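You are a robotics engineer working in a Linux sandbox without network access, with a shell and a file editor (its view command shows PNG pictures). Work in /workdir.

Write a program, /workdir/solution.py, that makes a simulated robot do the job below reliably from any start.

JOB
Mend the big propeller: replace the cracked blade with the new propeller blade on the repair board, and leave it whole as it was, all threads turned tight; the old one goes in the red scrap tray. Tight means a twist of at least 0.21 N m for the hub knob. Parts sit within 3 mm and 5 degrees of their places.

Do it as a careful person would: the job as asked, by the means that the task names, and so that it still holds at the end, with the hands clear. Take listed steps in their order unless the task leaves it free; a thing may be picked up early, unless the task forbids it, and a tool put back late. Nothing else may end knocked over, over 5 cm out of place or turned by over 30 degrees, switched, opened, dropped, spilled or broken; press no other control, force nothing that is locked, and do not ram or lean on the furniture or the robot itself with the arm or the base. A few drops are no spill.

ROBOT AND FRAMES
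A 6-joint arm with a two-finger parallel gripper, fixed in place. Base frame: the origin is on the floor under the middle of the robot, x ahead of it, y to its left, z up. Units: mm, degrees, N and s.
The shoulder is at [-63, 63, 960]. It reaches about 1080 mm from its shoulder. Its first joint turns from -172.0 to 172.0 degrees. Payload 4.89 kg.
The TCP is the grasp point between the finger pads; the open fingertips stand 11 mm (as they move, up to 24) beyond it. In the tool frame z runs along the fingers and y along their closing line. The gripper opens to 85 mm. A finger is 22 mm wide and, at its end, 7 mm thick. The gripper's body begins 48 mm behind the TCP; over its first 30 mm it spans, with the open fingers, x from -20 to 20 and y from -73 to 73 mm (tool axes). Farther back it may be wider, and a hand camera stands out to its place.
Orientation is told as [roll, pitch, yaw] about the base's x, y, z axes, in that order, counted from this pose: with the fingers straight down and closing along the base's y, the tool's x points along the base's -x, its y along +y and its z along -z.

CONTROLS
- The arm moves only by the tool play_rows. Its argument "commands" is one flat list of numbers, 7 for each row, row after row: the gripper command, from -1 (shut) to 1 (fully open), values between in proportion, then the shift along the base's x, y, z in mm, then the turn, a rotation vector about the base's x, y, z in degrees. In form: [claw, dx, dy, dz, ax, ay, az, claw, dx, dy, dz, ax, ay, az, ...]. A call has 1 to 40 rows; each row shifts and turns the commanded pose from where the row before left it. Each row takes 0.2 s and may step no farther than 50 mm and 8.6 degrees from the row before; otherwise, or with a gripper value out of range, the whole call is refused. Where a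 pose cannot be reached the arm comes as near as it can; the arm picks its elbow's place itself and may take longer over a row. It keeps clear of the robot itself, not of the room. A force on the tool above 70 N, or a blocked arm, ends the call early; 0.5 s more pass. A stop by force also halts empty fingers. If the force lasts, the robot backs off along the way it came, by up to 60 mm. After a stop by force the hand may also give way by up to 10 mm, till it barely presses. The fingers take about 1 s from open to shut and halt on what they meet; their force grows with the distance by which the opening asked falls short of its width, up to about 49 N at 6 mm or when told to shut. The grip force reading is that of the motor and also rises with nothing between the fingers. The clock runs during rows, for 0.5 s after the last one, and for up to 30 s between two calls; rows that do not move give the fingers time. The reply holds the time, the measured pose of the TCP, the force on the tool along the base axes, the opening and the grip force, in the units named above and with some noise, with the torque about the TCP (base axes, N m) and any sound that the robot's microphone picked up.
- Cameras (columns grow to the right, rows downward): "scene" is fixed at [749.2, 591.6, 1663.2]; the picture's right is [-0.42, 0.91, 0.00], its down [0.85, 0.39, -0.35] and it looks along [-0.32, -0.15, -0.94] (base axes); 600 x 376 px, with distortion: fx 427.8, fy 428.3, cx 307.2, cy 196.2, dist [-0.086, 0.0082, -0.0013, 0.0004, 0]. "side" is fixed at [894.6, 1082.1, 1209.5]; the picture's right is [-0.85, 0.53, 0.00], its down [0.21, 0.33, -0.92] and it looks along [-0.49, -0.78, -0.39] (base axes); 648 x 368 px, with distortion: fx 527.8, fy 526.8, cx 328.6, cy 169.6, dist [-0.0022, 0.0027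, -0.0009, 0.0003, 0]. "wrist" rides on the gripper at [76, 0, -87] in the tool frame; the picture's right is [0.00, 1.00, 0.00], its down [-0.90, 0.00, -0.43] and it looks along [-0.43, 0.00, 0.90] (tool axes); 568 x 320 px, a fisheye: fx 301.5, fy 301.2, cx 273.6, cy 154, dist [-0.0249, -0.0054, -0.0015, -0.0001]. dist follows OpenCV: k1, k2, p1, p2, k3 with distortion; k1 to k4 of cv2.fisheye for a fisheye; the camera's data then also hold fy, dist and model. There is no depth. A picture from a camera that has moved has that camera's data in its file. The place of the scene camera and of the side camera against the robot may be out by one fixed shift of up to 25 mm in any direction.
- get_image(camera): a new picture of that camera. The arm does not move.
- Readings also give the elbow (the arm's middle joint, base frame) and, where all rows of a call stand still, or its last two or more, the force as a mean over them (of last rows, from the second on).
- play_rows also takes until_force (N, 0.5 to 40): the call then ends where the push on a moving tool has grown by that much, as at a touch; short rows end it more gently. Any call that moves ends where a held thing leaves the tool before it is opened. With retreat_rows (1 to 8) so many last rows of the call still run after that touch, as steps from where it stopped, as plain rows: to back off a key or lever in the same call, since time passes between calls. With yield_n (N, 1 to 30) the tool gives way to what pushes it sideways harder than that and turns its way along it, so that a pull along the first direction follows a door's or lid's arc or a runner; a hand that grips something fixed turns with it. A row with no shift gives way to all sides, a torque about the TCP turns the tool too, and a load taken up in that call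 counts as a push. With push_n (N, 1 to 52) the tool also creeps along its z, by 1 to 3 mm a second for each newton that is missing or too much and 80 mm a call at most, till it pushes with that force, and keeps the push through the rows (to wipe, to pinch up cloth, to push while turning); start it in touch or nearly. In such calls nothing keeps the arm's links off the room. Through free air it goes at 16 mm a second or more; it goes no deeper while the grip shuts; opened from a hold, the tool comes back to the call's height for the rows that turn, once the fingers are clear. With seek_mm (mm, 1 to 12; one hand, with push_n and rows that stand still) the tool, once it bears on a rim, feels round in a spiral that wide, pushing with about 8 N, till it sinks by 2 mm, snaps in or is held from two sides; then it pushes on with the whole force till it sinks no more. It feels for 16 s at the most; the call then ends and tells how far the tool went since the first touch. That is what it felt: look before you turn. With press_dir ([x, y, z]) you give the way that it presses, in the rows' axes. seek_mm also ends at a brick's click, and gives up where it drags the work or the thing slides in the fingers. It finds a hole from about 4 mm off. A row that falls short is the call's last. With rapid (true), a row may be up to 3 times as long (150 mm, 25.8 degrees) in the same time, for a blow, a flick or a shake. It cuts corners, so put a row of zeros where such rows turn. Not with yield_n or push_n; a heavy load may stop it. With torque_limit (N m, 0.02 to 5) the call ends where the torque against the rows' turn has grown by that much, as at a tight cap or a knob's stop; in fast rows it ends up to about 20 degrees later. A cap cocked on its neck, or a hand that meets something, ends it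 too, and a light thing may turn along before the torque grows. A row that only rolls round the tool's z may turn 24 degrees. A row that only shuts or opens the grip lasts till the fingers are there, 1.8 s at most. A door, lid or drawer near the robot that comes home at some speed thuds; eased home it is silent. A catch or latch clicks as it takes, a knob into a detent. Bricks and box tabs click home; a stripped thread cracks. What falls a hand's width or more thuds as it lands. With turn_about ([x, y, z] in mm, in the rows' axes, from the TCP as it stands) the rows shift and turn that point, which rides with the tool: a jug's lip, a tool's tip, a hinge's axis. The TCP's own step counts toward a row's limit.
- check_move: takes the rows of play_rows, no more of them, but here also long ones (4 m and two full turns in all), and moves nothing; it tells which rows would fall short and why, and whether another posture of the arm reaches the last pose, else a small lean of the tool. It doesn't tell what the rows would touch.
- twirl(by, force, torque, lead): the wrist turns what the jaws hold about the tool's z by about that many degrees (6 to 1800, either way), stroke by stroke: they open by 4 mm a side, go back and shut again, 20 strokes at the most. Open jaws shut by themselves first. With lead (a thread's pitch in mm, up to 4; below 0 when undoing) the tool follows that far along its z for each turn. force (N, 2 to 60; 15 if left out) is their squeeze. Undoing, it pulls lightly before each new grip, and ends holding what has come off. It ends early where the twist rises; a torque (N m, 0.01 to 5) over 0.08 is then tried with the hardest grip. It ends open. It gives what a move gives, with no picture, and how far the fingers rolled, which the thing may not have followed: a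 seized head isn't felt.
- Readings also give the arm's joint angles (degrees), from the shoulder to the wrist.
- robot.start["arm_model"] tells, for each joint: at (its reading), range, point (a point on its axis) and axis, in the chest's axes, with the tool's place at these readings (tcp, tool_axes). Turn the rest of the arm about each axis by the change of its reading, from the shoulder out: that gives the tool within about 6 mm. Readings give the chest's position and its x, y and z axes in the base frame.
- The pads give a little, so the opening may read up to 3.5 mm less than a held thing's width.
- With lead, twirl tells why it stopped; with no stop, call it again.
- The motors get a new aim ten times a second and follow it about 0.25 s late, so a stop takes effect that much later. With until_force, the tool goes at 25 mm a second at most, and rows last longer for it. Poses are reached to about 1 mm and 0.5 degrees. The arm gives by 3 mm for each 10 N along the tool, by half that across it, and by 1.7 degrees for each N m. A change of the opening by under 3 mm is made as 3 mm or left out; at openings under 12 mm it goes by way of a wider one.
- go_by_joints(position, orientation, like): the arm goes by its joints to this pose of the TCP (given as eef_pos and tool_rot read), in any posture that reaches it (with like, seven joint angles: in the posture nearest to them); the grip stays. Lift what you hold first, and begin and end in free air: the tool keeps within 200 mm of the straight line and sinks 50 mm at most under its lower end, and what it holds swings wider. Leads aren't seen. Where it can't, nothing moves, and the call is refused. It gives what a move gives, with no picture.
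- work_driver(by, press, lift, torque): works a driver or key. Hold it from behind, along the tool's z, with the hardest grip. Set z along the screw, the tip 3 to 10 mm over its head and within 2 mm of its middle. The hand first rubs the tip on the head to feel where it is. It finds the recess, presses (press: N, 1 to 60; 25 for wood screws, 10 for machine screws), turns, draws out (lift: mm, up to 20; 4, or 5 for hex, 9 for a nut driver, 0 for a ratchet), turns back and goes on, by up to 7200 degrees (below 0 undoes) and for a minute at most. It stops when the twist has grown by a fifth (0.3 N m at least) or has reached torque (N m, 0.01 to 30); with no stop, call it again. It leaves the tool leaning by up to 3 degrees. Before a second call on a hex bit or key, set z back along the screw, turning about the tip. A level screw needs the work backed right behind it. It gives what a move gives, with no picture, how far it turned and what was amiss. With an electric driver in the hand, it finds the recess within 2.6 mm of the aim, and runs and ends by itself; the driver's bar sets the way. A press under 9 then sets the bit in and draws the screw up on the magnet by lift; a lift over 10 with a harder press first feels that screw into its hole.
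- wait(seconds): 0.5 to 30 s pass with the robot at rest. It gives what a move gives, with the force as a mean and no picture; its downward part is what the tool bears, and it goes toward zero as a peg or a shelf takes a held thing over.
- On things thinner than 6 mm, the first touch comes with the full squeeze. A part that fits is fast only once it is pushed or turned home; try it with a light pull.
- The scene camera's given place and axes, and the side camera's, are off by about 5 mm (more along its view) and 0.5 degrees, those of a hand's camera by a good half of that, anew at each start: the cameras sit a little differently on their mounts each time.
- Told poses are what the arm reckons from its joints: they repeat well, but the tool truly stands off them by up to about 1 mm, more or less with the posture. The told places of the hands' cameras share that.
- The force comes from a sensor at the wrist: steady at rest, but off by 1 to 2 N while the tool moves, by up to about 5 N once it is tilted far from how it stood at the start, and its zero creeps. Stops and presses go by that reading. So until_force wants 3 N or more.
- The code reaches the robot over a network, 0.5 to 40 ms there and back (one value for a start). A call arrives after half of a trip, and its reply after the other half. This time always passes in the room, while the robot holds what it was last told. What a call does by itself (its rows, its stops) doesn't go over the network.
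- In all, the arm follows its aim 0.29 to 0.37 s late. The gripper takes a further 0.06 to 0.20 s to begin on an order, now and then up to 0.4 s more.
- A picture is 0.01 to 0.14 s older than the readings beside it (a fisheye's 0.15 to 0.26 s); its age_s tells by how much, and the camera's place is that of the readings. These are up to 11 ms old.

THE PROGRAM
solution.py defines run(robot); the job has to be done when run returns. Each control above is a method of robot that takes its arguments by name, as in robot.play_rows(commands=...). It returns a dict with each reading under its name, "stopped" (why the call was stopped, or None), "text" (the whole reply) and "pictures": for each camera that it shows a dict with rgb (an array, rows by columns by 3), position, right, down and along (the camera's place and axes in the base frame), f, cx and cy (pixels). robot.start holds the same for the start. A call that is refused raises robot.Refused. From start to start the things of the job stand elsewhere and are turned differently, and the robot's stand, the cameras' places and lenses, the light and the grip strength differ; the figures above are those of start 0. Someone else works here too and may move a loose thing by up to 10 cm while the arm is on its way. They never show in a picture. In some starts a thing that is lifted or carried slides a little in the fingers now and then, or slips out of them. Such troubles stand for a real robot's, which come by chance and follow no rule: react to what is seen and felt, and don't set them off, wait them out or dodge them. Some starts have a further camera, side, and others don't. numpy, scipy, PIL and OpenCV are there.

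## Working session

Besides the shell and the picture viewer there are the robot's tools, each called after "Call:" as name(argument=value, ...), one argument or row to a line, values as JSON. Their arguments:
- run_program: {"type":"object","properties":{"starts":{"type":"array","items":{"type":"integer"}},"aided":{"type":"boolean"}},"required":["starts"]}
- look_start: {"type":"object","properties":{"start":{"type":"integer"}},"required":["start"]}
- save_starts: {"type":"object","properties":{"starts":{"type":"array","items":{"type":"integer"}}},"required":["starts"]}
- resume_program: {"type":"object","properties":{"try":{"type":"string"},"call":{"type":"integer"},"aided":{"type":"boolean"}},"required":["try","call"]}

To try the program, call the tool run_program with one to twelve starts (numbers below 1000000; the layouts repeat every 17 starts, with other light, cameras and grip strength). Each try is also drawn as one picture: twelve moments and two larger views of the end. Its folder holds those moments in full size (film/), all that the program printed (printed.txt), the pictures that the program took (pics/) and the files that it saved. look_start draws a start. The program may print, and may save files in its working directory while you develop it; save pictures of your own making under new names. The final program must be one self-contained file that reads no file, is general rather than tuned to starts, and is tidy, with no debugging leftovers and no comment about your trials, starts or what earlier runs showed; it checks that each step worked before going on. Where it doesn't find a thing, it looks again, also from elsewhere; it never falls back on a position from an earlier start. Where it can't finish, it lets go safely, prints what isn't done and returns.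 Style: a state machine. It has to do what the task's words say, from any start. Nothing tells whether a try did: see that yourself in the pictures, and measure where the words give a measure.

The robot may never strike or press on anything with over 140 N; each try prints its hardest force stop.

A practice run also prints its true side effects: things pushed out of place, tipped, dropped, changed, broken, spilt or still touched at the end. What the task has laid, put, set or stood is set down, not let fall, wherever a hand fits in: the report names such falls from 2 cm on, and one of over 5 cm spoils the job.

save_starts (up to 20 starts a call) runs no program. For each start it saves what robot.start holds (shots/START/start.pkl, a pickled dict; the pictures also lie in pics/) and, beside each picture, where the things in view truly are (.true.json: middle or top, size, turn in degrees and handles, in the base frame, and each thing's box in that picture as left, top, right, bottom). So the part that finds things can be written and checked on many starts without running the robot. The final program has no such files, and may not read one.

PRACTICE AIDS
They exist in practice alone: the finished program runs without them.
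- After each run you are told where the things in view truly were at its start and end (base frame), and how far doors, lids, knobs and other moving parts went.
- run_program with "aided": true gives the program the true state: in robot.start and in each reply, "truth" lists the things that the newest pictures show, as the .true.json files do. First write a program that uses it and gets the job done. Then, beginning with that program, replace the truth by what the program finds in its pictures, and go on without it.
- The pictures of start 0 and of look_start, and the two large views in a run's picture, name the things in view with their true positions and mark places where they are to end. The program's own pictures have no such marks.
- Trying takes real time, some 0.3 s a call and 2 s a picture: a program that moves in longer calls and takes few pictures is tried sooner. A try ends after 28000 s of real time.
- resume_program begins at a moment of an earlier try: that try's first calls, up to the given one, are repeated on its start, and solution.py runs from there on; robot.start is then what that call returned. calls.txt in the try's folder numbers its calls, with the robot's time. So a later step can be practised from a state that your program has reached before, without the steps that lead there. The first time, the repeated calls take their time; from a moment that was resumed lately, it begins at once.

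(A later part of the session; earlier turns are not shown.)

```bash
cd /workdir && sed -n 1,420p solution.py
```

```text
"""Mend the big propeller.

A state machine undoes the hub knob, lays knob and yoke aside, puts the cracked blade in the
scrap tray, sets the new blade on the hub's pins, puts the yoke back and tightens the knob.
Things are found by their colours and then measured by fitting their shapes to picture edges.
Units are mm, degrees, N and N m.
"""
from collections import Counter
from functools import lru_cache
from itertools import product

import cv2
import numpy as np
from scipy.spatial.transform import Rotation

UP = np.array([0.0, 0.0, 1.0])


class Setback(Exception):
    """A step did not work out and has to be begun anew."""


# ---------------------------------------------------------------- geometry

def turn(vector):
    return Rotation.from_rotvec(np.asarray(vector, float), degrees=True).as_matrix()


def euler(angles):
    return Rotation.from_euler("xyz", angles, degrees=True).as_matrix()


def wrap(angle):
    return (angle + 180.0) % 360.0 - 180.0


def ramp(x, zero, one):
    return np.clip((x - zero) / (one - zero), 0.0, 1.0)


class Pose:
    """A frame: its origin p and its axes, the columns of R."""

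    def __init__(self, p, R=np.eye(3)):
        self.p, self.R = np.array(p, float), np.array(R, float)

    def __matmul__(self, other):
        return Pose(self.p + self.R @ other.p, self.R @ other.R)

    def inverse(self):
        return Pose(-self.R.T @ self.p, self.R.T)

    def out(self, points):
        return np.asarray(points, float) @ self.R.T + self.p

    def into(self, points):
        return (np.asarray(points, float) - self.p) @ self.R

    def moved(self, x=0, y=0, z=0, roll=0, pitch=0, yaw=0):
        """This frame, shifted along and turned about its own axes."""
        return self @ Pose([x, y, z], turn([roll, pitch, yaw]))

    def raised(self, height):
        return Pose(self.p + height * UP, self.R)

    def at_height(self, z):
        return self.raised(z - self.p[2])

    @property
    def angles(self):
        return Rotation.from_matrix(self.R).as_euler("xyz", degrees=True)

    @property
    def yaw(self):
        return float(np.degrees(np.arctan2(self.R[1, 0], self.R[0, 0])))

    @property
    def tilt(self):
        return float(np.degrees(np.arccos(np.clip(self.R[2, 2], -1, 1))))

    @property
    def rotation(self):
        return float(np.degrees(Rotation.from_matrix(self.R).magnitude()))


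def level(p, yaw):
    return Pose(p, turn([0, 0, yaw]))


def face_up(pose):
    """The pose, rolled over about its x if its z points down."""
    return pose.moved(roll=180) if pose.R[2, 2] < 0 else pose


def outwards(pose):
    """The level direction from the robot to the pose."""
    return pose.p * [1, 1, 0] / np.linalg.norm(pose.p[:2])


def between(a, b, share):
    swing = Rotation.from_matrix(b.R @ a.R.T).as_rotvec(degrees=True)
    return Pose(a.p + (b.p - a.p) * share, turn(swing * share) @ a.R)


def box_points(box, spacing):
    """Points on the faces of a box (low corner, high corner)."""
    low, high = np.asarray(box, float)
    axes = [np.linspace(a, b, int(np.ceil((b - a) / spacing)) + 1) for a, b in zip(low, high)]
    grid = np.array(list(product(*axes)))
    return grid[(np.isclose(grid, low) | np.isclose(grid, high)).any(1)]


def distance_to(blocks, points):
    """The least signed distance of the points from blocks (frame, low corner, high corner)."""
    least = np.inf
    for frame, low, high in blocks:
        local = frame.into(points)
        excess = np.maximum(np.subtract(low, local), np.subtract(local, high))
        outside = np.linalg.norm(np.maximum(excess, 0), axis=1)
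        least = min(least, (outside + np.minimum(excess.max(1), 0)).min())
    return least


# ---------------------------------------------------------------- the hand
# The hand's frame lies at the TCP. With the fingers straight down its z is up, its y is the
# closing line and the camera sits towards its -x.

def finger_reach(gap):
    """How far the fingertips stand beyond the TCP."""
    return float(np.interp(gap, [0, 18, 28, 50, 70, 85], [23.6, 24.2, 23.4, 20.8, 16.0, 10.8]))


def finger_boxes(gap):
    tip, half = -finger_reach(gap), gap / 2
    left = [([-11, half, tip], [11, half + 7.5, tip + 38]),
            ([-13.5, half + 5, tip + 14], [13.5, half + 16, tip + 50]),
            ([-19.5, half + 2, tip + 36], [19.5, half + 18, 50]),
            ([-13.5, half + 16, tip + 34], [13.5, half + 33, 50]),
            ([-13.5, half + 30, tip + 54], [13.5, half + 40, 50])]
    right = [([lo[0], -hi[1], lo[2]], [hi[0], -lo[1], hi[2]]) for lo, hi in left]
    return left + right


HAND_BODY = np.vstack([box_points(box, 14) for box in (
    ([-22, -73, 48], [22, 73, 78]), ([-42, -48, 78], [42, 48, 200]),
    ([-100, -25, 72], [-42, 25, 115]))])


@lru_cache
def hand_points(*gaps):
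    return np.vstack([HAND_BODY] + [box_points(b, 5) for gap in gaps for b in finger_boxes(gap)])


# ---------------------------------------------------------------- pictures

RED, BLUE, ORANGE, DARK, WOOD = range(5)
WOOD_TINT = np.array([1.22, 1.0, 0.64])     # the board's red, green and blue, against its green


class View:
    """A picture with its camera. For the hand's camera, hand and gap tell where the fingers are."""

    def __init__(self, picture, mount=np.zeros(6), hand=None, gap=None, gains=1.0):
        self.rgb = cv2.GaussianBlur(np.float32(picture["rgb"]) * np.float32(gains), (0, 0), 0.6)
        u, _, vt = np.linalg.svd(np.array([picture[k] for k in ("right", "down", "along")]).T)
        self.told = Pose(picture["position"], u @ vt)
        self.pose = self.told.moved(*mount)
        self.focus = np.array([picture["f"], picture.get("fy", picture["f"])], float)
        self.centre = np.array([picture["cx"], picture["cy"]], float)
        self.dist = np.array(picture.get("dist", np.zeros(5)), float)
        self.fisheye = picture.get("model") == "fisheye"
        self.hand = hand

        r, g, b = cv2.split(self.rgb)
        self.channels = {"blue": b - 0.5 * r, "red": r - g, "orange": r - 0.6 * g - 0.4 * b,
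                         "dark": -r, "either": r, "hole": 80 * np.log((r + g + b) / 3 + 8)}
        green, yellow, warm = g / (r + 5), (g - b) / (r + 5), (r - b) / (r + 30)
        blue = ramp((b - r) / (b + r + 20), 0.12, 0.28) * ramp(b / (g + 5), 1.0, 1.15)
        self.colours = np.dstack([
            ramp(green, 0.55, 0.42) * ramp(yellow, 0.2, 0.13) * ramp(r, 35, 60),
            blue,
            ramp(green, 0.66, 0.57) * ramp(yellow, 0.15, 0.24) * ramp(r, 70, 110),
            ramp(warm, 0.34, 0.22) * ramp(r, 200, 150) * (1 - blue),
            ramp(green, 0.66, 0.73) * ramp(warm, 0.15, 0.25)])

        self.open = np.zeros(r.shape, np.uint8)
        self.open[3:-3, 3:-3] = 1
        if hand is not None:
            for box in finger_boxes(gap):
                self.cover(self.open, hand.out(box_points(box, 12)), 1)

    def project(self, points, pose=None):
        local = (pose or self.pose).into(points)
        x, y, z = local[..., 0], local[..., 1], local[..., 2]
        k = self.dist
        if self.fisheye:
            radius = np.hypot(x, y) + 1e-9
            angle = np.minimum(np.arctan2(radius, z), 1.4)
            s = angle * angle
            scale = angle * (1 + s * (k[0] + s * (k[1] + s * (k[2] + s * k[3])))) / radius
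            a, b = x * scale, y * scale
        else:
            x, y = np.clip([x, y] / np.maximum(z, 1.0), -1.3, 1.3)
            s = x * x + y * y
            scale = 1 + s * (k[0] + s * (k[1] + s * k[4]))
            a = x * scale + 2 * k[2] * x * y + k[3] * (s + 2 * x * x)
            b = y * scale + 2 * k[3] * x * y + k[2] * (s + 2 * y * y)
        return np.stack([a, b], -1) * self.focus + self.centre

    def on_plane(self, pixels, z):
        """Where the pixels' rays meet the level plane at height z."""
        flat = ((np.asarray(pixels, float) - self.centre) / self.focus).reshape(-1, 1, 2)
        undistort = cv2.fisheye.undistortPoints if self.fisheye else cv2.undistortPoints
        rays = np.c_[undistort(flat, np.eye(3), self.dist)[:, 0], np.ones(len(flat))] @ self.pose.R.T
        return self.pose.p + rays * ((z - self.pose.p[2]) / np.minimum(rays[:, 2], -0.05))[:, None]

    def cover(self, mask, points, margin):
        """Clear from the mask what a convex solid hides."""
        hull = cv2.convexHull(np.round(self.project(points)).astype(np.int32))
        cv2.fillConvexPoly(mask, hull, 0)
        cv2.polylines(mask, [hull], True, 0, 2 * margin)

    def without(self, solids):
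        mask = self.open.copy()
        for points in solids:
            self.cover(mask, points, 2)
        return mask

    def index(self, points):
        pixels = np.round(self.project(points)).astype(int)
        height, width = self.open.shape
        return np.clip(pixels[..., 1], 0, height - 1), np.clip(pixels[..., 0], 0, width - 1)

    def sample(self, channel, pixels):
        pixels = pixels.astype(np.float32)
        return cv2.remap(self.channels[channel], pixels[..., 0], pixels[..., 1], cv2.INTER_CUBIC,
                         borderMode=cv2.BORDER_REPLICATE)


# ---------------------------------------------------------------- the shapes of the things

def slab(x0, x1, width, z0, z1, corner):
    arc = np.radians(np.linspace(0, 90, 5))
    return np.array([(x + sx * corner * np.cos(a), sy * (width / 2 - corner * (1 - np.sin(a))), z)
                     for x, sx in ((x0 + corner, -1), (x1 - corner, 1))
                     for sy in (-1, 1) for a in arc for z in (z0, z1)])


def circle(x, z, radius, count):
    a = (np.arange(count) + 0.5) * 2 * np.pi / count
    return np.c_[x + radius * np.cos(a), radius * np.sin(a), np.full(count, z)]


def blade_section(x, chord, thickness, twist, z):
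    a = np.arange(16) * np.pi / 8
    ellipse = np.c_[np.zeros(16), chord / 2 * np.cos(a), thickness / 2 * np.sin(a)]
    return Pose([x, 0, z], turn([twist, 0, 0])).out(ellipse)


def outline(solid, eye, spacing, keep=None):
    """Points and tangents along a convex solid's silhouette as seen from eye."""
    ahead = solid.mean(0) - eye
    ahead /= np.linalg.norm(ahead)
    right = np.cross(ahead, [0.31, 0.57, 0.76])
    rays = solid - eye
    flat = np.c_[rays @ right, rays @ np.cross(ahead, right)] / (rays @ ahead)[:, None]
    loop = solid[cv2.convexHull((1000 * flat).astype(np.float32), returnPoints=False).ravel()]
    sides = np.roll(loop, -1, 0) - loop
    lengths = np.linalg.norm(sides, axis=1) + 1e-9
    starts = np.r_[0, np.cumsum(lengths)]
    along = np.arange(spacing / 2, starts[-1], spacing)
    i = np.searchsorted(starts, along, "right") - 1
    tangents = sides[i] / lengths[i, None]
    points = loop[i] + tangents * (along - starts[i])[:, None]
    kept = slice(None) if keep is None else keep(*points.T)
    return points[kept], tangents[kept]


def holes(channel, places, half, eye):
    """The rims of through holes (x, radius) on that face of a plate which looks towards eye."""
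    side, rims = np.sign(eye[2]), []
    for x, radius in places:
        if abs(eye[2]) - half > 0.4 * np.linalg.norm(eye - [x, 0, 0]):
            points = circle(x, side * half, radius, 14)
            rims.append((channel, points, side * np.cross(UP, points - [x, 0, 0]) / radius))
    return rims


YOKE_SOLID = slab(-41, 41, 18, -4.5, 4.5, 3.7)
KNOB_SOLID = np.vstack([circle(0, z, r, 36) for r, z in ((13.56, -7.5), (13.73, 6.0), (12, 7.5))])
ROOT_SOLID = slab(-16, 16, 18, -4, 4, 1)
WING = [blade_section(*s) for s in (
    (16, 18.5, 7, 20, 0), (30, 27.6, 5.5, 24, 0), (51, 35.8, 4.5, 22, 0), (76, 33.8, 3.8, 18, -0.5),
    (106, 27.7, 3.2, 15, -2), (133.6, 20.5, 2.6, 13, -3.8), (149, 15.1, 2.3, 10, -4.3),
    (160.3, 5.7, 2, 10, -5.5))]
TRAY_SOLID = slab(-106.3, 106.3, 80, 0, 25, 4)

# The hub's frame lies in the middle of the seated yoke, with x towards the blade to be replaced.
BOARD_Z, PLATE_Z, PINS_Z, STUD_Z, KNOB_TOP_Z = -58.5, -12.5, 3.2, 10.5, 19.5
SEATS = {"knob": Pose([0, 0, 12]), "yoke": Pose([0, 0, 0]), "new blade": Pose([25, 0, -8.5]),
         "cracked blade": Pose([25, 0, -8.5]), "sound blade": level([-25, 0, -8.5], 180)}
STAND = [([-135, -25, BOARD_Z], [135, 25, -47]), ([-10, -10, BOARD_Z], [10, 10, -17]),
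         ([-40, -8.5, -17.5], [40, 8.5, PLATE_Z]), ([-34, -3, PLATE_Z], [34, 3, PINS_Z]),
         ([-3, -3, PLATE_Z], [3, 3, STUD_Z]), ([114, -17, BOARD_Z], [122, 17, -7]),
         ([-122, -17, BOARD_Z], [-114, 17, -7]), ([126, -30, BOARD_Z], [140, 30, -45]),
         ([-140, -30, BOARD_Z], [-126, 30, -45])]
BLADE_RESTS = [([-16, -9, -16], [16, 9, -4]), ([89, -21, -16], [97, 21, 2])]
TRAY_BOXES = [([-107, -40, 0], [107, 40, 4]), ([-107, -40, 0], [107, -37, 26]),
              ([-107, 37, 0], [107, 40, 26]), ([-107, -40, 0], [-104, 40, 26]),
              ([104, -40, 0], [107, 40, 26])]


def yoke_edges(eye):
    rim = outline(YOKE_SOLID, eye, 2, lambda x, y, z: (abs(x) < 37) | (z * np.sign(eye[2]) > 4))
    return [("blue", *rim)] + holes(
        "blue", ((-31, 2.85), (-17, 2.85), (0, 3.3), (17, 2.85), (31, 2.85)), 4.5, eye)


def knob_edges(eye):
    return [("red", *outline(KNOB_SOLID, eye, 1.5))]


def hub_edges(eye):
    """The yoke with the knob on it."""
    rim = outline(YOKE_SOLID, eye, 2, lambda x, y, z: (abs(x) > 22) & (z > 4))
    return ([("blue", *rim), ("red", *outline(KNOB_SOLID + SEATS["knob"].p, eye, 2))]
            + holes("blue", ((-31, 2.85), (31, 2.85)), 4.5, eye))


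def plate_edges(end):
    """What shows of the hub's lower plate from above, between the sound blade and x = end."""
    solid = slab(-9, end, 17, PLATE_Z - 0.1, PLATE_Z, 0.3)
    return lambda eye: [("blue", *outline(solid, eye, 1.5, lambda x, y, z: (x > -8) | (end < 10)))]


def root_edges(eye):
    return holes("hole", ((-8, 2.85), (6, 2.85)), 4, eye)


def wing_edges(eye):
    edges = [("orange", *outline(np.vstack(WING[5:]), eye, 1.5))]
    for a, b in zip(WING[:5], WING[1:6]):
        edges.append(("either", *outline(
            np.vstack([a, b]), eye, 2.5, lambda x, y, z: (x > a[0, 0] + 1) & (x < b[0, 0] - 1))))
    return edges


def blade_edges(eye):
    rim = outline(ROOT_SOLID, eye, 2, lambda x, y, z: (x < 13) & (z * np.sign(eye[2]) > 3.9))
    return [("either", *rim)] + root_edges(eye) + wing_edges(eye)


def tray_edges(eye):
    return [("red", *outline(TRAY_SOLID, eye, 5))]


def grid(xs, ys, z):
    return np.array([(x, y, z) for x in xs for y in ys], float)


class Shape:
    """How a thing looks and how it is held.

    probes: (colour, weight, points); a weight below zero tells that the colour must not be there.
    anchors: points that a blob of the first probes' colour, about spot mm wide, may stand for.
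    half: half the size of the block round the origin that the fingers take, and depth: how far
    their tips go past its middle.
    """

    def __init__(self, solids, edges, probes, anchors, spot, yaws, half=(0, 0, 0), depth=0):
        self.solids, self.edges = solids, edges
        self.anchors, self.spot, self.yaws = anchors, spot, yaws
        self.half, self.width, self.depth = np.array(half), 2 * half[1], depth
        self.points = np.vstack([p for _, _, p in probes])
        self.colours = np.concatenate([np.full(len(p), c) for c, _, p in probes])
        self.weights = np.concatenate([np.full(len(p), w / len(p)) for _, w, p in probes])
        self.weights /= np.abs(self.weights).sum()
        self.boxes = [(s.min(0), s.max(0)) for s in solids]
        self.shell = np.vstack([box_points(box, 8) for box in self.boxes])
        self.middle = (self.shell.min(0) + self.shell.max(0)) / 2 * [1, 1, 0]


KNOB = Shape([KNOB_SOLID], knob_edges,
             [(RED, 1, np.vstack([circle(0, 0, 4, 5), circle(0, 0, 9, 10)])),
              (RED, -1, circle(0, 0, 21, 16))],
             [[0, 0, 0]], 20, [0], (13.5, 13.5, 7.5), 5.5)
YOKE = Shape([YOKE_SOLID], yoke_edges,
             [(BLUE, 2, grid((-38, -24, -9, 9, 24, 38), (-5, 0, 5), 1)),
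              (BLUE, -1, np.vstack([grid(range(-40, 41, 16), (-16, 16), 0), grid((-48, 48), (-5, 5), 0)]))],
             [[-24, 0, 0], [0, 0, 0], [24, 0, 0]], 12, range(0, 180, 12), (41, 9, 4.5), 3.2)
BLADE = Shape([ROOT_SOLID, np.vstack(WING)], blade_edges,
              [(ORANGE, 1, np.vstack([grid((139, 146), (-5, 0, 5), -4), grid((155,), (0,), -5)])),
               (ORANGE, -0.3, np.vstack([grid((140, 155), (-16, 16), -4), grid((168,), (-5, 5), -5)])),
               (DARK, 2, np.vstack([grid((-12, 0, 12, 28, 128), (-6, 6), 0),
                                    grid((45, 65, 85, 110), (-10, 0, 10), 0)])),
               (DARK, -1, np.vstack([grid((-10, 10, 130), (-17, 17), 0), grid((-24,), (-5, 5), 0),
                                     grid((45, 70, 110), (-23, 23), 0)]))],
              [[145, 0, -4]], 14, range(0, 360, 6), (16, 9, 4), 2.7)
TRAY = Shape([TRAY_SOLID], tray_edges,
             [(RED, 1, grid((-96, -65, -30, 30, 65, 96), (-31, 31), 15)),
              (RED, -1, np.vstack([grid(range(-90, 91, 36), (-54, 54), 12),
                                   grid((-121, 121), (-25, 0, 25), 12)]))],
             [[-55, 0, 15], [0, 0, 15], [55, 0, 15]], 55, range(0, 180, 8))
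PROPELLER = Shape([YOKE_SOLID], hub_edges,
                  [(RED, 1, circle(0, 16, 7, 8)), (RED, -0.5, circle(0, 12, 26, 10)),
                   (BLUE, 1.5, grid((-37, -24, 24, 37), (-4, 4), 3)),
                   (DARK, 1, grid((-145, -120, -90, -60, 60, 90, 120, 145), (-5, 5), -9)),
                   (ORANGE, 1, grid((-175, -165, 165, 175), (-3, 3), -13))],
                  [[0, 0, 15]], 20, range(0, 180, 5))
SHAPES = {"knob": KNOB, "yoke": YOKE, "new blade": BLADE, "cracked blade": BLADE,
          "sound blade": BLADE, "tray": TRAY}


# ---------------------------------------------------------------- finding things by colour

def likeness(sights, shape, origins, axes):
    """How well the colours fit the shape at each of many poses, from -1 to 1.

    sights: pairs of a view and the mask of its pixels that count.
    """
```

Call:
run_program(
  starts=[1725,1726,1727,1728,1729,1730,1731,1732,1733,1734,1735,1736],
  aided=false,
)

```text
start 1725: the program ran to its end; ended at 761 s after 348 calls; force stops 0; side effects: none; picture: runs/046_start1725/film.png
truly, at the start (base frame, mm): propeller blade middle [670.0, 567.0, 812.0], turned 135.0 degrees; propeller blade middle [532.0, 536.0, 778.0], turned -45.0 degrees; hub yoke middle [739.0, 499.0, 820.0], turned -45.0 degrees; hub knob middle [739.0, 499.0, 832.0], turned -45.0 degrees; cracked blade middle [808.0, 430.0, 812.0], turned -45.0 degrees; scrap top [781.0, 286.0, 766.0], turned -45.0 degrees; red scrap tray middle [781.0, 286.0, 775.0], turned -45.0 degrees; repair board middle [697.0, 456.0, 767.0], turned -45.0 degrees
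truly, at the end (base frame, mm): propeller blade middle [670.0, 568.0, 812.0], turned 134.0 degrees; propeller blade middle [807.0, 429.0, 812.0], turned -46.0 degrees; hub yoke middle [739.0, 498.0, 820.0], turned -45.0 degrees; hub knob middle [739.0, 498.0, 832.0], turned -147.0 degrees; cracked blade middle [782.0, 285.0, 772.0], turned -45.0 degrees; scrap top [781.0, 286.0, 766.0], turned -45.0 degrees; propeller stand middle [739.0, 498.0, 797.0], turned -45.0 degrees; repair board middle [696.0, 456.0, 767.0], turned -45.0 degrees; red scrap tray middle [781.0, 286.0, 775.0], turned -45.0 degrees; lock nut middle [822.0, 672.0, 877.0], turned -45.0 degrees; aisle side propeller middle [806.0, 679.0, 870.0], turned -45.0 degrees; aisle side small motor middle [822.0, 672.0, 857.0], turned to 0.0 degrees (shut 0.0, open 360.0); lock nut middle [1019.0, 620.0, 877.0], turned -45.0 degrees; outer propeller middle [1019.0, 604.0, 870.0], turned -45.0 degrees; outer small motor middle [1019.0, 620.0, 857.0], turned to -0.0 degrees (shut 0.0, open 360.0); phone middle [782.0, 816.0, 828.0], turned -48.0 degrees
truly, parts that move: aisle side small motor turns from 0 (shut) to 360 (open) degrees: 0 at the start, 0 to 0 on the way, 0 at the end; outer small motor turns from 0 (shut) to 360 (open) degrees: -0 at the start, -0 to -0 on the way, -0 at the end; battery strap turns from 0 (shut) to 150 (open) degrees: -0 at the start, -0 to -0 on the way, -0 at the end; phone stand turns from 0 (shut) to 44 (open) degrees: 44 at the start, 44 to 44 on the way, 44 at the end; receiver channel button slides from 0 (shut) to 1 (open) mm: -0 at the start, -0 to -0 on the way, -0 at the end; phone power button slides from 0 (shut) to 1 (open) mm: -0 at the start, -0 to -0 on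 the way, -0 at the end; aisle side heavy motor turns from 0 (shut) to 360 (open) degrees: 0 at the start, 0 to 0 on the way, 0 at the end; receiver record button slides from 0 (shut) to 1 (open) mm: -0 at the start, -0 to -0 on the way, -0 at the end
The propeller is mended.

start 1726: the program ran to its end; ended at 785 s after 346 calls; force stops 0; side effects: none; picture: runs/046_start1726/film.png
truly, at the start (base frame, mm): propeller blade middle [635.0, 603.0, 812.0], turned 135.0 degrees; propeller blade middle [497.0, 571.0, 778.0], turned -45.0 degrees; hub yoke middle [704.0, 534.0, 820.0], turned -45.0 degrees; hub knob middle [704.0, 534.0, 832.0], turned -45.0 degrees; cracked blade middle [773.0, 465.0, 812.0], turned -45.0 degrees; scrap top [746.0, 322.0, 766.0], turned -45.0 degrees; propeller nut middle [291.0, 923.0, 907.0], turned -45.0 degrees; aisle side heavy motor middle [291.0, 923.0, 860.0], turned to 0.0 degrees (shut 0.0, open 360.0)
truly, at the end (base frame, mm): propeller blade middle [635.0, 603.0, 812.0], turned 135.0 degrees; propeller blade middle [771.0, 464.0, 812.0], turned -46.0 degrees; hub yoke middle [703.0, 534.0, 820.0], turned -45.0 degrees; hub knob middle [703.0, 534.0, 832.0], turned -155.0 degrees; cracked blade middle [748.0, 321.0, 772.0], turned -45.0 degrees; scrap top [746.0, 322.0, 766.0], turned -45.0 degrees; propeller stand middle [703.0, 534.0, 797.0], turned -45.0 degrees; repair board middle [661.0, 492.0, 767.0], turned -45.0 degrees; red scrap tray middle [746.0, 322.0, 775.0], turned -45.0 degrees; lock nut middle [787.0, 708.0, 877.0], turned -45.0 degrees; aisle side propeller middle [771.0, 715.0, 870.0], turned -45.0 degrees; aisle side small motor middle [787.0, 708.0, 857.0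], turned to 0.0 degrees (shut 0.0, open 360.0); lock nut middle [984.0, 655.0, 877.0], turned -45.0 degrees; outer propeller middle [983.0, 639.0, 870.0], turned -45.0 degrees; outer small motor middle [984.0, 655.0, 857.0], turned to -0.0 degrees (shut 0.0, open 360.0); phone middle [747.0, 851.0, 828.0], turned -48.0 degrees
truly, parts that move: aisle side heavy motor turns from 0 (shut) to 360 (open) degrees: 0 at the start, 0 to 0 on the way, 0 at the end; aisle side small motor turns from 0 (shut) to 360 (open) degrees: 0 at the start, 0 to 0 on the way, 0 at the end; outer small motor turns from 0 (shut) to 360 (open) degrees: -0 at the start, -0 to -0 on the way, -0 at the end; battery strap turns from 0 (shut) to 150 (open) degrees: -0 at the start, -0 to -0 on the way, -0 at the end; phone stand turns from 0 (shut) to 44 (open) degrees: 44 at the start, 44 to 44 on the way, 44 at the end; receiver search button slides from 0 (shut) to 1 (open) mm: -0 at the start, -0 to -0 on the way, -0 at the end; receiver band button slides from 0 (shut) to 1 (open) mm: -0 at the start, -0 to -0 on the way, -0 at the end; phone power button slides from 0 (shut) to 1 (open) mm: -0 at the start, -0 to -0 on the way, -0 at the end
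The propeller is mended.

start 1727: the program ran to its end; ended at 1315 s after 685 calls; force stops 0; side effects: none; picture: runs/046_start1727/film.png
truly, at the start (base frame, mm): propeller blade middle [705.0, 603.0, 812.0], turned 135.0 degrees; propeller blade middle [567.0, 571.0, 778.0], turned -45.0 degrees; hub yoke middle [774.0, 534.0, 820.0], turned -45.0 degrees; hub knob middle [774.0, 534.0, 832.0], turned -45.0 degrees; cracked blade middle [843.0, 465.0, 812.0], turned -45.0 degrees; scrap top [817.0, 322.0, 766.0], turned -45.0 degrees
truly, at the end (base frame, mm): propeller blade middle [705.0, 603.0, 812.0], turned 135.0 degrees; propeller blade middle [842.0, 464.0, 812.0], turned -46.0 degrees; hub yoke middle [774.0, 534.0, 820.0], turned -45.0 degrees; hub knob middle [774.0, 534.0, 832.0], turned -147.0 degrees; cracked blade middle [818.0, 324.0, 768.0], turned -44.0 degrees; scrap top [817.0, 322.0, 766.0], turned -45.0 degrees; propeller stand middle [774.0, 534.0, 797.0], turned -45.0 degrees; repair board middle [732.0, 492.0, 767.0], turned -45.0 degrees; red scrap tray middle [817.0, 322.0, 775.0], turned -45.0 degrees; lock nut middle [857.0, 708.0, 877.0], turned -45.0 degrees; aisle side propeller middle [841.0, 715.0, 870.0], turned -45.0 degrees; aisle side small motor middle [857.0, 708.0, 857.0], turned to 0.0 degrees (shut 0.0, open 360.0); lock nut middle [1054.0, 655.0, 877.0], turned -45.0 degrees; outer propeller middle [1054.0, 640.0, 870.0], turned -45.0 degrees; outer small motor middle [1054.0, 655.0, 857.0], turned to -0.0 degrees (shut 0.0, open 360.0); phone middle [817.0, 852.0, 828.0], turned -48.0 degrees
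truly, parts that move: aisle side small motor turns from 0 (shut) to 360 (open) degrees: 0 at the start, 0 to 0 on the way, 0 at the end; outer small motor turns from 0 (shut) to 360 (open) degrees: -0 at the start, -0 to -0 on the way, -0 at the end; battery strap turns from 0 (shut) to 150 (open) degrees: -0 at the start, -0 to -0 on the way, -0 at the end; phone stand turns from 0 (shut) to 44 (open) degrees: 44 at the start, 44 to 44 on the way, 44 at the end; receiver channel button slides from 0 (shut) to 1 (open) mm: -0 at the start, -0 to -0 on the way, -0 at the end; phone power button slides from 0 (shut) to 1 (open) mm: -0 at the start, -0 to -0 on the way, -0 at the end; aisle side heavy motor turns from 0 (shut) to 360 (open) degrees: 0 at the start, 0 to 0 on the way, 0 at the end; receiver record button slides from 0 (shut) to 1 (open) mm: -0 at the start, -0 to -0 on the way, -0 at the end
scrap_blade: the part slipped out of the fingers
scrap_blade: there was no room for the fingers round the cracked blade
scrap_blade: there was no room for the fingers round the cracked blade
scrap_blade: there was no room for the fingers round the cracked blade
scrap_blade: there was no room for the fingers round the cracked blade
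scrap_blade: there was no room for the fingers round the cracked blade
scrap_blade: there was no room for the fingers round the cracked blade
The propeller is mended.

start 1728: the program ran to its end; ended at 783 s after 346 calls; force stops 0; side effects: none; picture: runs/046_start1728/film.png
truly, at the start (base frame, mm): propeller blade middle [635.0, 532.0, 812.0], turned 135.0 degrees; propeller blade middle [497.0, 500.0, 778.0], turned -45.0 degrees; hub yoke middle [704.0, 463.0, 820.0], turned -45.0 degrees; hub knob middle [704.0, 463.0, 832.0], turned -45.0 degrees; cracked blade middle [773.0, 394.0, 812.0], turned -45.0 degrees; scrap top [746.0, 251.0, 766.0], turned -45.0 degrees; propeller nut middle [291.0, 853.0, 907.0], turned -45.0 degrees; aisle side heavy motor middle [291.0, 853.0, 860.0], turned to 0.0 degrees (shut 0.0, open 360.0)
truly, at the end (base frame, mm): propeller blade middle [635.0, 532.0, 812.0], turned 134.0 degrees; propeller blade middle [771.0, 393.0, 812.0], turned -46.0 degrees; hub yoke middle [703.0, 463.0, 820.0], turned -45.0 degrees; hub knob middle [703.0, 463.0, 832.0], turned -157.0 degrees; cracked blade middle [747.0, 250.0, 772.0], turned -45.0 degrees; scrap top [746.0, 251.0, 766.0], turned -45.0 degrees; propeller stand middle [703.0, 463.0, 797.0], turned -45.0 degrees; repair board middle [661.0, 421.0, 767.0], turned -45.0 degrees; red scrap tray middle [746.0, 251.0, 775.0], turned -45.0 degrees; lock nut middle [787.0, 637.0, 877.0], turned -45.0 degrees; aisle side propeller middle [771.0, 644.0, 870.0], turned -45.0 degrees; aisle side small motor middle [787.0, 637.0, 857.0], turned to 0.0 degrees (shut 0.0, open 360.0); lock nut middle [984.0, 584.0, 877.0], turned -45.0 degrees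; outer propeller middle [983.0, 569.0, 870.0], turned -45.0 degrees; outer small motor middle [984.0, 584.0, 857.0], turned to -0.0 degrees (shut 0.0, open 360.0); phone middle [747.0, 781.0, 828.0], turned -48.0 degrees
truly, parts that move: aisle side heavy motor turns from 0 (shut) to 360 (open) degrees: 0 at the start, 0 to 0 on the way, 0 at the end; aisle side small motor turns from 0 (shut) to 360 (open) degrees: 0 at the start, 0 to 0 on the way, 0 at the end; outer small motor turns from 0 (shut) to 360 (open) degrees: -0 at the start, -0 to -0 on the way, -0 at the end; battery strap turns from 0 (shut) to 150 (open) degrees: -0 at the start, -0 to -0 on the way, -0 at the end; phone stand turns from 0 (shut) to 44 (open) degrees: 44 at the start, 44 to 44 on the way, 44 at the end; receiver power button slides from 0 (shut) to 1 (open) mm: -0 at the start, -0 to -0 on the way, -0 at the end; receiver search button slides from 0 (shut) to 1 (open) mm: -0 at the start, -0 to -0 on the way, -0 at the end; phone power button slides from 0 (shut) to 1 (open) mm: -0 at the start, -0 to -0 on the way, -0 at the end
The propeller is mended.

start 1729: the program ran to its end; ended at 779 s after 349 calls; force stops 0; side effects: none; picture: runs/046_start1729/film.png
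truly, at the start (base frame, mm): propeller blade middle [635.0, 674.0, 812.0], turned 135.0 degrees; propeller blade middle [497.0, 642.0, 778.0], turned -45.0 degrees; hub yoke middle [704.0, 605.0, 820.0], turned -45.0 degrees; hub knob middle [704.0, 605.0, 832.0], turned -45.0 degrees; cracked blade middle [773.0, 536.0, 812.0], turned -45.0 degrees; scrap top [746.0, 392.0, 766.0], turned -45.0 degrees
truly, at the end (base frame, mm): propeller blade middle [634.0, 674.0, 812.0], turned 135.0 degrees; propeller blade middle [771.0, 535.0, 812.0], turned -46.0 degrees; hub yoke middle [703.0, 605.0, 820.0], turned -45.0 degrees; hub knob middle [703.0, 604.0, 832.0], turned -155.0 degrees; cracked blade middle [748.0, 391.0, 772.0], turned -45.0 degrees; scrap top [746.0, 392.0, 766.0], turned -45.0 degrees; propeller stand middle [703.0, 604.0, 797.0], turned -45.0 degrees; repair board middle [661.0, 562.0, 767.0], turned -45.0 degrees; red scrap tray middle [746.0, 392.0, 775.0], turned -45.0 degrees; lock nut middle [787.0, 778.0, 877.0], turned -45.0 degrees; aisle side propeller middle [771.0, 785.0, 870.0], turned -45.0 degrees; aisle side small motor middle [787.0, 778.0, 857.0], turned to 0.0 degrees (shut 0.0, open 360.0); lock nut middle [984.0, 726.0, 877.0], turned -45.0 degrees; outer propeller middle [983.0, 710.0, 870.0], turned -45.0 degrees; outer small motor middle [984.0, 726.0, 857.0], turned to -0.0 degrees (shut 0.0, open 360.0); phone middle [747.0, 922.0, 828.0], turned -48.0 degrees
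truly, parts that move: aisle side small motor turns from 0 (shut) to 360 (open) degrees: 0 at the start, 0 to 0 on the way, 0 at the end; outer small motor turns from 0 (shut) to 360 (open) degrees: -0 at the start, -0 to -0 on the way, -0 at the end; battery strap turns from 0 (shut) to 150 (open) degrees: -0 at the start, -0 to -0 on the way, -0 at the end; receiver power button slides from 0 (shut) to 1 (open) mm: -0 at the start, -0 to -0 on the way, -0 at the end; receiver search button slides from 0 (shut) to 1 (open) mm: -0 at the start, -0 to -0 on the way, -0 at the end; receiver band button slides from 0 (shut) to 1 (open) mm: -0 at the start, -0 to -0 on the way, -0 at the end; phone power button slides from 0 (shut) to 1 (open) mm: -0 at the start, -0 to -0 on the way, -0 at the end; aisle side heavy motor turns from 0 (shut) to 360 (open) degrees: 0 at the start, 0 to 0 on the way, 0 at the end
The propeller is mended.

start 1730: the program ran to its end; ended at 798 s after 356 calls; force stops 0; side effects: none; picture: runs/046_start1730/film.png
truly, at the start (base frame, mm): propeller blade middle [599.0, 567.0, 812.0], turned 135.0 degrees; propeller blade middle [461.0, 536.0, 778.0], turned -45.0 degrees; hub yoke middle [668.0, 499.0, 820.0], turned -45.0 degrees; hub knob middle [668.0, 499.0, 832.0], turned -45.0 degrees; cracked blade middle [737.0, 430.0, 812.0], turned -45.0 degrees; scrap top [711.0, 286.0, 766.0], turned -45.0 degrees
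truly, at the end (base frame, mm): propeller blade middle [600.0, 568.0, 812.0], turned 135.0 degrees; propeller blade middle [737.0, 429.0, 812.0], turned -46.0 degrees; hub yoke middle [669.0, 499.0, 820.0], turned -45.0 degrees; hub knob middle [668.0, 499.0, 832.0], turned -158.0 degrees; cracked blade middle [712.0, 285.0, 772.0], turned -45.0 degrees; scrap top [711.0, 286.0, 766.0], turned -45.0 degrees; propeller stand middle [668.0, 499.0, 797.0], turned -45.0 degrees; repair board middle [626.0, 456.0, 767.0], turned -45.0 degrees; red scrap tray middle [711.0, 286.0, 775.0], turned -45.0 degrees; lock nut middle [751.0, 672.0, 877.0], turned -45.0 degrees; aisle side propeller middle [736.0, 679.0, 870.0], turned -45.0 degrees; aisle side small motor middle [751.0, 672.0, 857.0], turned to 0.0 degrees (shut 0.0, open 360.0); lock nut middle [948.0, 620.0, 877.0], turned -45.0 degrees; outer propeller middle [948.0, 604.0, 870.0], turned -45.0 degrees; outer small motor middle [948.0, 620.0, 857.0], turned to -0.0 degrees (shut 0.0, open 360.0); phone middle [711.0, 816.0, 828.0], turned -48.0 degrees
truly, parts that move: aisle side small motor turns from 0 (shut) to 360 (open) degrees: 0 at the start, 0 to 0 on the way, 0 at the end; outer small motor turns from 0 (shut) to 360 (open) degrees: -0 at the start, -0 to -0 on the way, -0 at the end; battery strap turns from 0 (shut) to 150 (open) degrees: -0 at the start, -0 to -0 on the way, -0 at the end; receiver power button slides from 0 (shut) to 1 (open) mm: -0 at the start, -0 to -0 on the way, -0 at the end; receiver search button slides from 0 (shut) to 1 (open) mm: -0 at the start, -0 to -0 on the way, -0 at the end; receiver band button slides from 0 (shut) to 1 (open) mm: -0 at the start, -0 to -0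 on the way, -0 at the end; phone power button slides from 0 (shut) to 1 (open) mm: -0 at the start, -0 to -0 on the way, -0 at the end; aisle side heavy motor turns from 0 (shut) to 360 (open) degrees: 0 at the start, 0 to 0 on the way, 0 at the end
The propeller is mended.

start 1731: the program ran to its end; ended at 786 s after 347 calls; force stops 0; side effects: none; picture: runs/046_start1731/film.png
truly, at the start (base frame, mm): propeller blade middle [635.0, 674.0, 812.0], turned 135.0 degrees; propeller blade middle [497.0, 642.0, 778.0], turned -45.0 degrees; hub yoke middle [704.0, 605.0, 820.0], turned -45.0 degrees; hub knob middle [704.0, 605.0, 832.0], turned -45.0 degrees; cracked blade middle [773.0, 536.0, 812.0], turned -45.0 degrees; scrap top [746.0, 392.0, 766.0], turned -45.0 degrees; red scrap tray middle [746.0, 392.0, 775.0], turned -45.0 degrees
truly, at the end (base frame, mm): propeller blade middle [635.0, 674.0, 812.0], turned 135.0 degrees; propeller blade middle [771.0, 535.0, 812.0], turned -46.0 degrees; hub yoke middle [703.0, 605.0, 820.0], turned -45.0 degrees; hub knob middle [703.0, 605.0, 832.0], turned -155.0 degrees; cracked blade middle [746.0, 392.0, 772.0], turned -45.0 degrees; scrap top [746.0, 392.0, 766.0], turned -45.0 degrees; propeller stand middle [703.0, 605.0, 797.0], turned -45.0 degrees; repair board middle [661.0, 562.0, 767.0], turned -45.0 degrees; red scrap tray middle [746.0, 392.0, 775.0], turned -45.0 degrees; lock nut middle [787.0, 778.0, 877.0], turned -45.0 degrees; aisle side propeller middle [771.0, 785.0, 870.0], turned -45.0 degrees; aisle side small motor middle [787.0, 778.0, 857.0], turned to 0.0 degrees (shut 0.0, open 360.0); lock nut middle [984.0, 726.0, 877.0], turned -45.0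 degrees; outer propeller middle [983.0, 710.0, 870.0], turned -45.0 degrees; outer small motor middle [984.0, 726.0, 857.0], turned to -0.0 degrees (shut 0.0, open 360.0); phone middle [747.0, 922.0, 828.0], turned -48.0 degrees
truly, parts that move: aisle side small motor turns from 0 (shut) to 360 (open) degrees: 0 at the start, 0 to 0 on the way, 0 at the end; outer small motor turns from 0 (shut) to 360 (open) degrees: -0 at the start, -0 to -0 on the way, -0 at the end; battery strap turns from 0 (shut) to 150 (open) degrees: -0 at the start, -0 to -0 on the way, -0 at the end; phone stand turns from 0 (shut) to 44 (open) degrees: 44 at the start, 44 to 44 on the way, 44 at the end; receiver record button slides from 0 (shut) to 1 (open) mm: -0 at the start, -0 to -0 on the way, -0 at the end; phone power button slides from 0 (shut) to 1 (open) mm: -0 at the start, -0 to -0 on the way, -0 at the end; aisle side heavy motor turns from 0 (shut) to 360 (open) degrees: 0 at the start, 0 to 0 on the way, 0 at the end; inner whip aerial turns from 0 (shut) to 75 (open) degrees: -0 at the start, -0 to -0 on the way, -0 at the end
The propeller is mended.

start 1732: the program ran to its end; ended at 806 s after 353 calls; force stops 0; side effects: none; picture: runs/046_start1732/film.png
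truly, at the start (base frame, mm): propeller blade middle [599.0, 567.0, 812.0], turned 135.0 degrees; propeller blade middle [461.0, 536.0, 778.0], turned -45.0 degrees; hub yoke middle [668.0, 499.0, 820.0], turned -45.0 degrees; hub knob middle [668.0, 499.0, 832.0], turned -45.0 degrees; cracked blade middle [737.0, 430.0, 812.0], turned -45.0 degrees; scrap top [711.0, 286.0, 766.0], turned -45.0 degrees
truly, at the end (base frame, mm): propeller blade middle [600.0, 568.0, 812.0], turned 135.0 degrees; propeller blade middle [736.0, 429.0, 812.0], turned -46.0 degrees; hub yoke middle [668.0, 498.0, 820.0], turned -45.0 degrees; hub knob middle [668.0, 498.0, 832.0], turned -148.0 degrees; cracked blade middle [712.0, 284.0, 772.0], turned -45.0 degrees; scrap top [711.0, 286.0, 766.0], turned -45.0 degrees; propeller stand middle [668.0, 498.0, 797.0], turned -45.0 degrees; repair board middle [626.0, 456.0, 767.0], turned -45.0 degrees; red scrap tray middle [711.0, 286.0, 775.0], turned -45.0 degrees; lock nut middle [751.0, 672.0, 877.0], turned -45.0 degrees; aisle side propeller middle [736.0, 679.0, 870.0], turned -45.0 degrees; aisle side small motor middle [751.0, 672.0, 857.0], turned to 0.0 degrees (shut 0.0, open 360.0); lock nut middle [948.0, 620.0, 877.0], turned -45.0 degrees; outer propeller middle [948.0, 604.0, 870.0], turned -45.0 degrees; outer small motor middle [948.0, 620.0, 857.0], turned to -0.0 degrees (shut 0.0, open 360.0); phone middle [711.0, 816.0, 828.0], turned -48.0 degrees
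truly, parts that move: aisle side small motor turns from 0 (shut) to 360 (open) degrees: 0 at the start, 0 to 0 on the way, 0 at the end; outer small motor turns from 0 (shut) to 360 (open) degrees: -0 at the start, -0 to -0 on the way, -0 at the end; battery strap turns from 0 (shut) to 150 (open) degrees: -0 at the start, -0 to -0 on the way, -0 at the end; phone stand turns from 0 (shut) to 44 (open) degrees: 44 at the start, 44 to 44 on the way, 44 at the end; receiver power button slides from 0 (shut) to 1 (open) mm: -0 at the start, -0 to -0 on the way, -0 at the end; phone power button slides from 0 (shut) to 1 (open) mm: -0 at the start, -0 to -0 on the way, -0 at the end; aisle side heavy motor turns from 0 (shut) to 360 (open) degrees: 0 at the start, 0 to 0 on the way, 0 at the end; receiver record button slides from 0 (shut) to 1 (open) mm: -0 at the start, -0 to -0 on the way, -0 at the end
The propeller is mended.

start 1733: the program ran to its end; ended at 819 s after 380 calls; force stops 0; side effects: none; picture: runs/046_start1733/film.png
truly, at the start (base frame, mm): propeller blade middle [599.0, 567.0, 812.0], turned 135.0 degrees; propeller blade middle [461.0, 536.0, 778.0], turned -45.0 degrees; hub yoke middle [668.0, 499.0, 820.0], turned -45.0 degrees; hub knob middle [668.0, 499.0, 832.0], turned -45.0 degrees; cracked blade middle [737.0, 430.0, 812.0], turned -45.0 degrees; scrap top [711.0, 286.0, 766.0], turned -45.0 degrees; repair board middle [626.0, 456.0, 767.0], turned -45.0 degrees; propeller stand middle [668.0, 499.0, 797.0], turned -45.0 degrees; red scrap tray middle [711.0, 286.0, 775.0], turned -45.0 degrees
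truly, at the end (base frame, mm): propeller blade middle [599.0, 567.0, 812.0], turned 135.0 degrees; propeller blade middle [736.0, 429.0, 812.0], turned -46.0 degrees; hub yoke middle [668.0, 498.0, 820.0], turned -45.0 degrees; hub knob middle [668.0, 498.0, 832.0], turned -21.0 degrees; cracked blade middle [712.0, 284.0, 772.0], turned -45.0 degrees; scrap top [711.0, 286.0, 766.0], turned -45.0 degrees; propeller stand middle [668.0, 498.0, 797.0], turned -45.0 degrees; repair board middle [626.0, 456.0, 767.0], turned -45.0 degrees; red scrap tray middle [711.0, 286.0, 775.0], turned -45.0 degrees; lock nut middle [751.0, 672.0, 877.0], turned -45.0 degrees; aisle side propeller middle [736.0, 679.0, 870.0], turned -45.0 degrees; aisle side small motor middle [751.0, 672.0, 857.0], turned to 0.0 degrees (shut 0.0, open 360.0); lock nut middle [948.0, 620.0, 877.0], turned -45.0 degrees; outer propeller middle [948.0, 604.0, 870.0], turned -45.0 degrees; outer small motor middle [948.0, 620.0, 857.0], turned to -0.0 degrees (shut 0.0, open 360.0); phone middle [711.0, 816.0, 828.0], turned -48.0 degrees
truly, parts that move: aisle side small motor turns from 0 (shut) to 360 (open) degrees: 0 at the start, 0 to 0 on the way, 0 at the end; outer small motor turns from 0 (shut) to 360 (open) degrees: -0 at the start, -0 to -0 on the way, -0 at the end; battery strap turns from 0 (shut) to 150 (open) degrees: -0 at the start, -0 to -0 on the way, -0 at the end; phone power button slides from 0 (shut) to 1 (open) mm: -0 at the start, -0 to -0 on the way, -0 at the end; inner whip aerial turns from 0 (shut) to 75 (open) degrees: -0 at the start, -0 to -0 on the way, -0 at the end; aisle side heavy motor turns from 0 (shut) to 360 (open) degrees: 0 at the start, 0 to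 0 on the way, 0 at the end; receiver record button slides from 0 (shut) to 1 (open) mm: -0 at the start, -0 to -0 on the way, -0 at the end; receiver band button slides from 0 (shut) to 1 (open) mm: -0 at the start, -0 to -0 on the way, -0 at the end
unscrew_knob: the part slipped out of the fingers
The propeller is mended.

start 1734: the program ran to its end; ended at 811 s after 380 calls; force stops 0; side effects: none; picture: runs/046_start1734/film.png
truly, at the start (base frame, mm): propeller blade middle [564.0, 674.0, 812.0], turned 135.0 degrees; propeller blade middle [426.0, 642.0, 778.0], turned -45.0 degrees; hub yoke middle [633.0, 605.0, 820.0], turned -45.0 degrees; hub knob middle [633.0, 605.0, 832.0], turned -45.0 degrees; cracked blade middle [702.0, 536.0, 812.0], turned -45.0 degrees; scrap top [675.0, 392.0, 766.0], turned -45.0 degrees
truly, at the end (base frame, mm): propeller blade middle [564.0, 673.0, 812.0], turned 135.0 degrees; propeller blade middle [701.0, 534.0, 812.0], turned -46.0 degrees; hub yoke middle [633.0, 604.0, 820.0], turned -45.0 degrees; hub knob middle [633.0, 604.0, 832.0], turned -146.0 degrees; cracked blade middle [676.0, 391.0, 772.0], turned -45.0 degrees; scrap top [675.0, 392.0, 766.0], turned -45.0 degrees; propeller stand middle [633.0, 604.0, 797.0], turned -45.0 degrees; repair board middle [590.0, 562.0, 767.0], turned -45.0 degrees; red scrap tray middle [675.0, 392.0, 775.0], turned -45.0 degrees; lock nut middle [716.0, 778.0, 877.0], turned -21.0 degrees; aisle side propeller middle [699.0, 778.0, 870.0], turned -21.0 degrees; aisle side small motor middle [716.0, 778.0, 857.0], turned to 24.3 degrees (shut 0.0, open 360.0); lock nut middle [913.0, 726.0, 877.0], turned -45.0 degrees; outer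 propeller middle [913.0, 710.0, 870.0], turned -45.0 degrees; outer small motor middle [913.0, 726.0, 857.0], turned to -0.0 degrees (shut 0.0, open 360.0); phone middle [676.0, 922.0, 828.0], turned -48.0 degrees
truly, parts that move: aisle side small motor turns from 0 (shut) to 360 (open) degrees: 0 at the start, 0 to 24.3 on the way, 24.3 at the end; outer small motor turns from 0 (shut) to 360 (open) degrees: -0 at the start, -0 to -0 on the way, -0 at the end; battery strap turns from 0 (shut) to 150 (open) degrees: -0 at the start, -0 to -0 on the way, -0 at the end; phone stand turns from 0 (shut) to 44 (open) degrees: 44 at the start, 44 to 44 on the way, 44 at the end; receiver band button slides from 0 (shut) to 1 (open) mm: -0 at the start, -0 to -0 on the way, -0 at the end; phone power button slides from 0 (shut) to 1 (open) mm: -0 at the start, -0 to -0 on the way, -0 at the end; aisle side heavy motor turns from 0 (shut) to 360 (open) degrees: 0 at the start, 0 to 0 on the way, 0 at the end; receiver record button slides from 0 (shut) to 1 (open) mm: -0 at the start, -0 to -0 on the way, -0 at the end
park_yoke: the part slipped out of the fingers
The propeller is mended.

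start 1735: the program ran to its end; ended at 764 s after 347 calls; force stops 0; side effects: none; picture: runs/046_start1735/film.png
truly, at the start (base frame, mm): propeller blade middle [670.0, 567.0, 812.0], turned 135.0 degrees; propeller blade middle [532.0, 536.0, 778.0], turned -45.0 degrees; hub yoke middle [739.0, 499.0, 820.0], turned -45.0 degrees; hub knob middle [739.0, 499.0, 832.0], turned -45.0 degrees; cracked blade middle [808.0, 430.0, 812.0], turned -45.0 degrees; scrap top [781.0, 286.0, 766.0], turned -45.0 degrees; repair board middle [697.0, 456.0, 767.0], turned -45.0 degrees; red scrap tray middle [781.0, 286.0, 775.0], turned -45.0 degrees; propeller stand middle [739.0, 499.0, 797.0], turned -45.0 degrees
truly, at the end (base frame, mm): propeller blade middle [670.0, 567.0, 812.0], turned 135.0 degrees; propeller blade middle [807.0, 428.0, 812.0], turned -46.0 degrees; hub yoke middle [739.0, 498.0, 820.0], turned -45.0 degrees; hub knob middle [739.0, 498.0, 832.0], turned -155.0 degrees; cracked blade middle [784.0, 285.0, 772.0], turned -45.0 degrees; scrap top [781.0, 286.0, 766.0], turned -45.0 degrees; propeller stand middle [739.0, 498.0, 797.0], turned -45.0 degrees; repair board middle [696.0, 456.0, 767.0], turned -45.0 degrees; red scrap tray middle [781.0, 286.0, 775.0], turned -45.0 degrees; lock nut middle [822.0, 672.0, 877.0], turned -45.0 degrees; aisle side propeller middle [806.0, 679.0, 870.0], turned -45.0 degrees; aisle side small motor middle [822.0, 672.0, 857.0], turned to 0.0 degrees (shut 0.0, open 360.0); lock nut middle [1019.0, 620.0, 877.0], turned -45.0 degrees; outer propeller middle [1019.0, 604.0, 870.0], turned -45.0 degrees; outer small motor middle [1019.0, 620.0, 857.0], turned to -0.0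 degrees (shut 0.0, open 360.0); phone middle [782.0, 816.0, 828.0], turned -48.0 degrees
truly, parts that move: aisle side small motor turns from 0 (shut) to 360 (open) degrees: 0 at the start, 0 to 0 on the way, 0 at the end; outer small motor turns from 0 (shut) to 360 (open) degrees: -0 at the start, -0 to -0 on the way, -0 at the end; battery strap turns from 0 (shut) to 150 (open) degrees: -0 at the start, -0 to -0 on the way, -0 at the end; phone stand turns from 0 (shut) to 44 (open) degrees: 44 at the start, 44 to 44 on the way, 44 at the end; receiver channel button slides from 0 (shut) to 1 (open) mm: -0 at the start, -0 to -0 on the way, -0 at the end; phone power button slides from 0 (shut) to 1 (open) mm: -0 at the start, -0 to -0 on the way, -0 at the end; aisle side heavy motor turns from 0 (shut) to 360 (open) degrees: 0 at the start, 0 to 0 on the way, 0 at the end; receiver record button slides from 0 (shut) to 1 (open) mm: -0 at the start, -0 to -0 on the way, -0 at the end
The propeller is mended.

start 1736: the program ran to its end; ended at 792 s after 347 calls; force stops 0; side effects: none; picture: runs/046_start1736/film.png
truly, at the start (base frame, mm): propeller blade middle [635.0, 603.0, 812.0], turned 135.0 degrees; propeller blade middle [497.0, 571.0, 778.0], turned -45.0 degrees; hub yoke middle [704.0, 534.0, 820.0], turned -45.0 degrees; hub knob middle [704.0, 534.0, 832.0], turned -45.0 degrees; cracked blade middle [773.0, 465.0, 812.0], turned -45.0 degrees; scrap top [746.0, 322.0, 766.0], turned -45.0 degrees; propeller nut middle [291.0, 923.0, 907.0], turned -45.0 degrees; aisle side heavy motor middle [291.0, 923.0, 860.0], turned to 0.0 degrees (shut 0.0, open 360.0)
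truly, at the end (base frame, mm): propeller blade middle [634.0, 603.0, 812.0], turned 134.0 degrees; propeller blade middle [771.0, 464.0, 812.0], turned -46.0 degrees; hub yoke middle [703.0, 534.0, 820.0], turned -45.0 degrees; hub knob middle [703.0, 534.0, 832.0], turned -157.0 degrees; cracked blade middle [747.0, 320.0, 772.0], turned -45.0 degrees; scrap top [746.0, 322.0, 766.0], turned -45.0 degrees; propeller stand middle [703.0, 534.0, 797.0], turned -45.0 degrees; repair board middle [661.0, 491.0, 767.0], turned -45.0 degrees; red scrap tray middle [746.0, 322.0, 775.0], turned -45.0 degrees; lock nut middle [787.0, 708.0, 877.0], turned -45.0 degrees; aisle side propeller middle [771.0, 715.0, 870.0], turned -45.0 degrees; aisle side small motor middle [787.0, 708.0, 857.0], turned to 0.0 degrees (shut 0.0, open 360.0); phone power button middle [775.0, 828.0, 853.0], slid to -0.0 (shut 0.0, open 1.0); lock nut middle [984.0, 655.0, 877.0], turned -45.0 degrees; outer propeller middle [983.0, 639.0, 870.0], turned -45.0 degrees; outer small motor middle [984.0, 655.0, 857.0], turned to -0.0 degrees (shut 0.0, open 360.0)
truly, parts that move: aisle side heavy motor turns from 0 (shut) to 360 (open) degrees: 0 at the start, 0 to 0 on the way, 0 at the end; aisle side small motor turns from 0 (shut) to 360 (open) degrees: 0 at the start, 0 to 0 on the way, 0 at the end; battery strap turns from 0 (shut) to 150 (open) degrees: -0 at the start, -0 to -0 on the way, -0 at the end; outer small motor turns from 0 (shut) to 360 (open) degrees: -0 at the start, -0 to -0 on the way, -0 at the end; phone power button slides from 0 (shut) to 1 (open) mm: -0 at the start, -0 to -0 on the way, -0 at the end; receiver channel button slides from 0 (shut) to 1 (open) mm: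 -0 at the start, -0 to -0 on the way, -0 at the end; inner whip aerial turns from 0 (shut) to 75 (open) degrees: -0 at the start, -0 to -0 on the way, -0 at the end; receiver band button slides from 0 (shut) to 1 (open) mm: -0 at the start, -0 to -0 on the way, -0 at the end
The propeller is mended.
```

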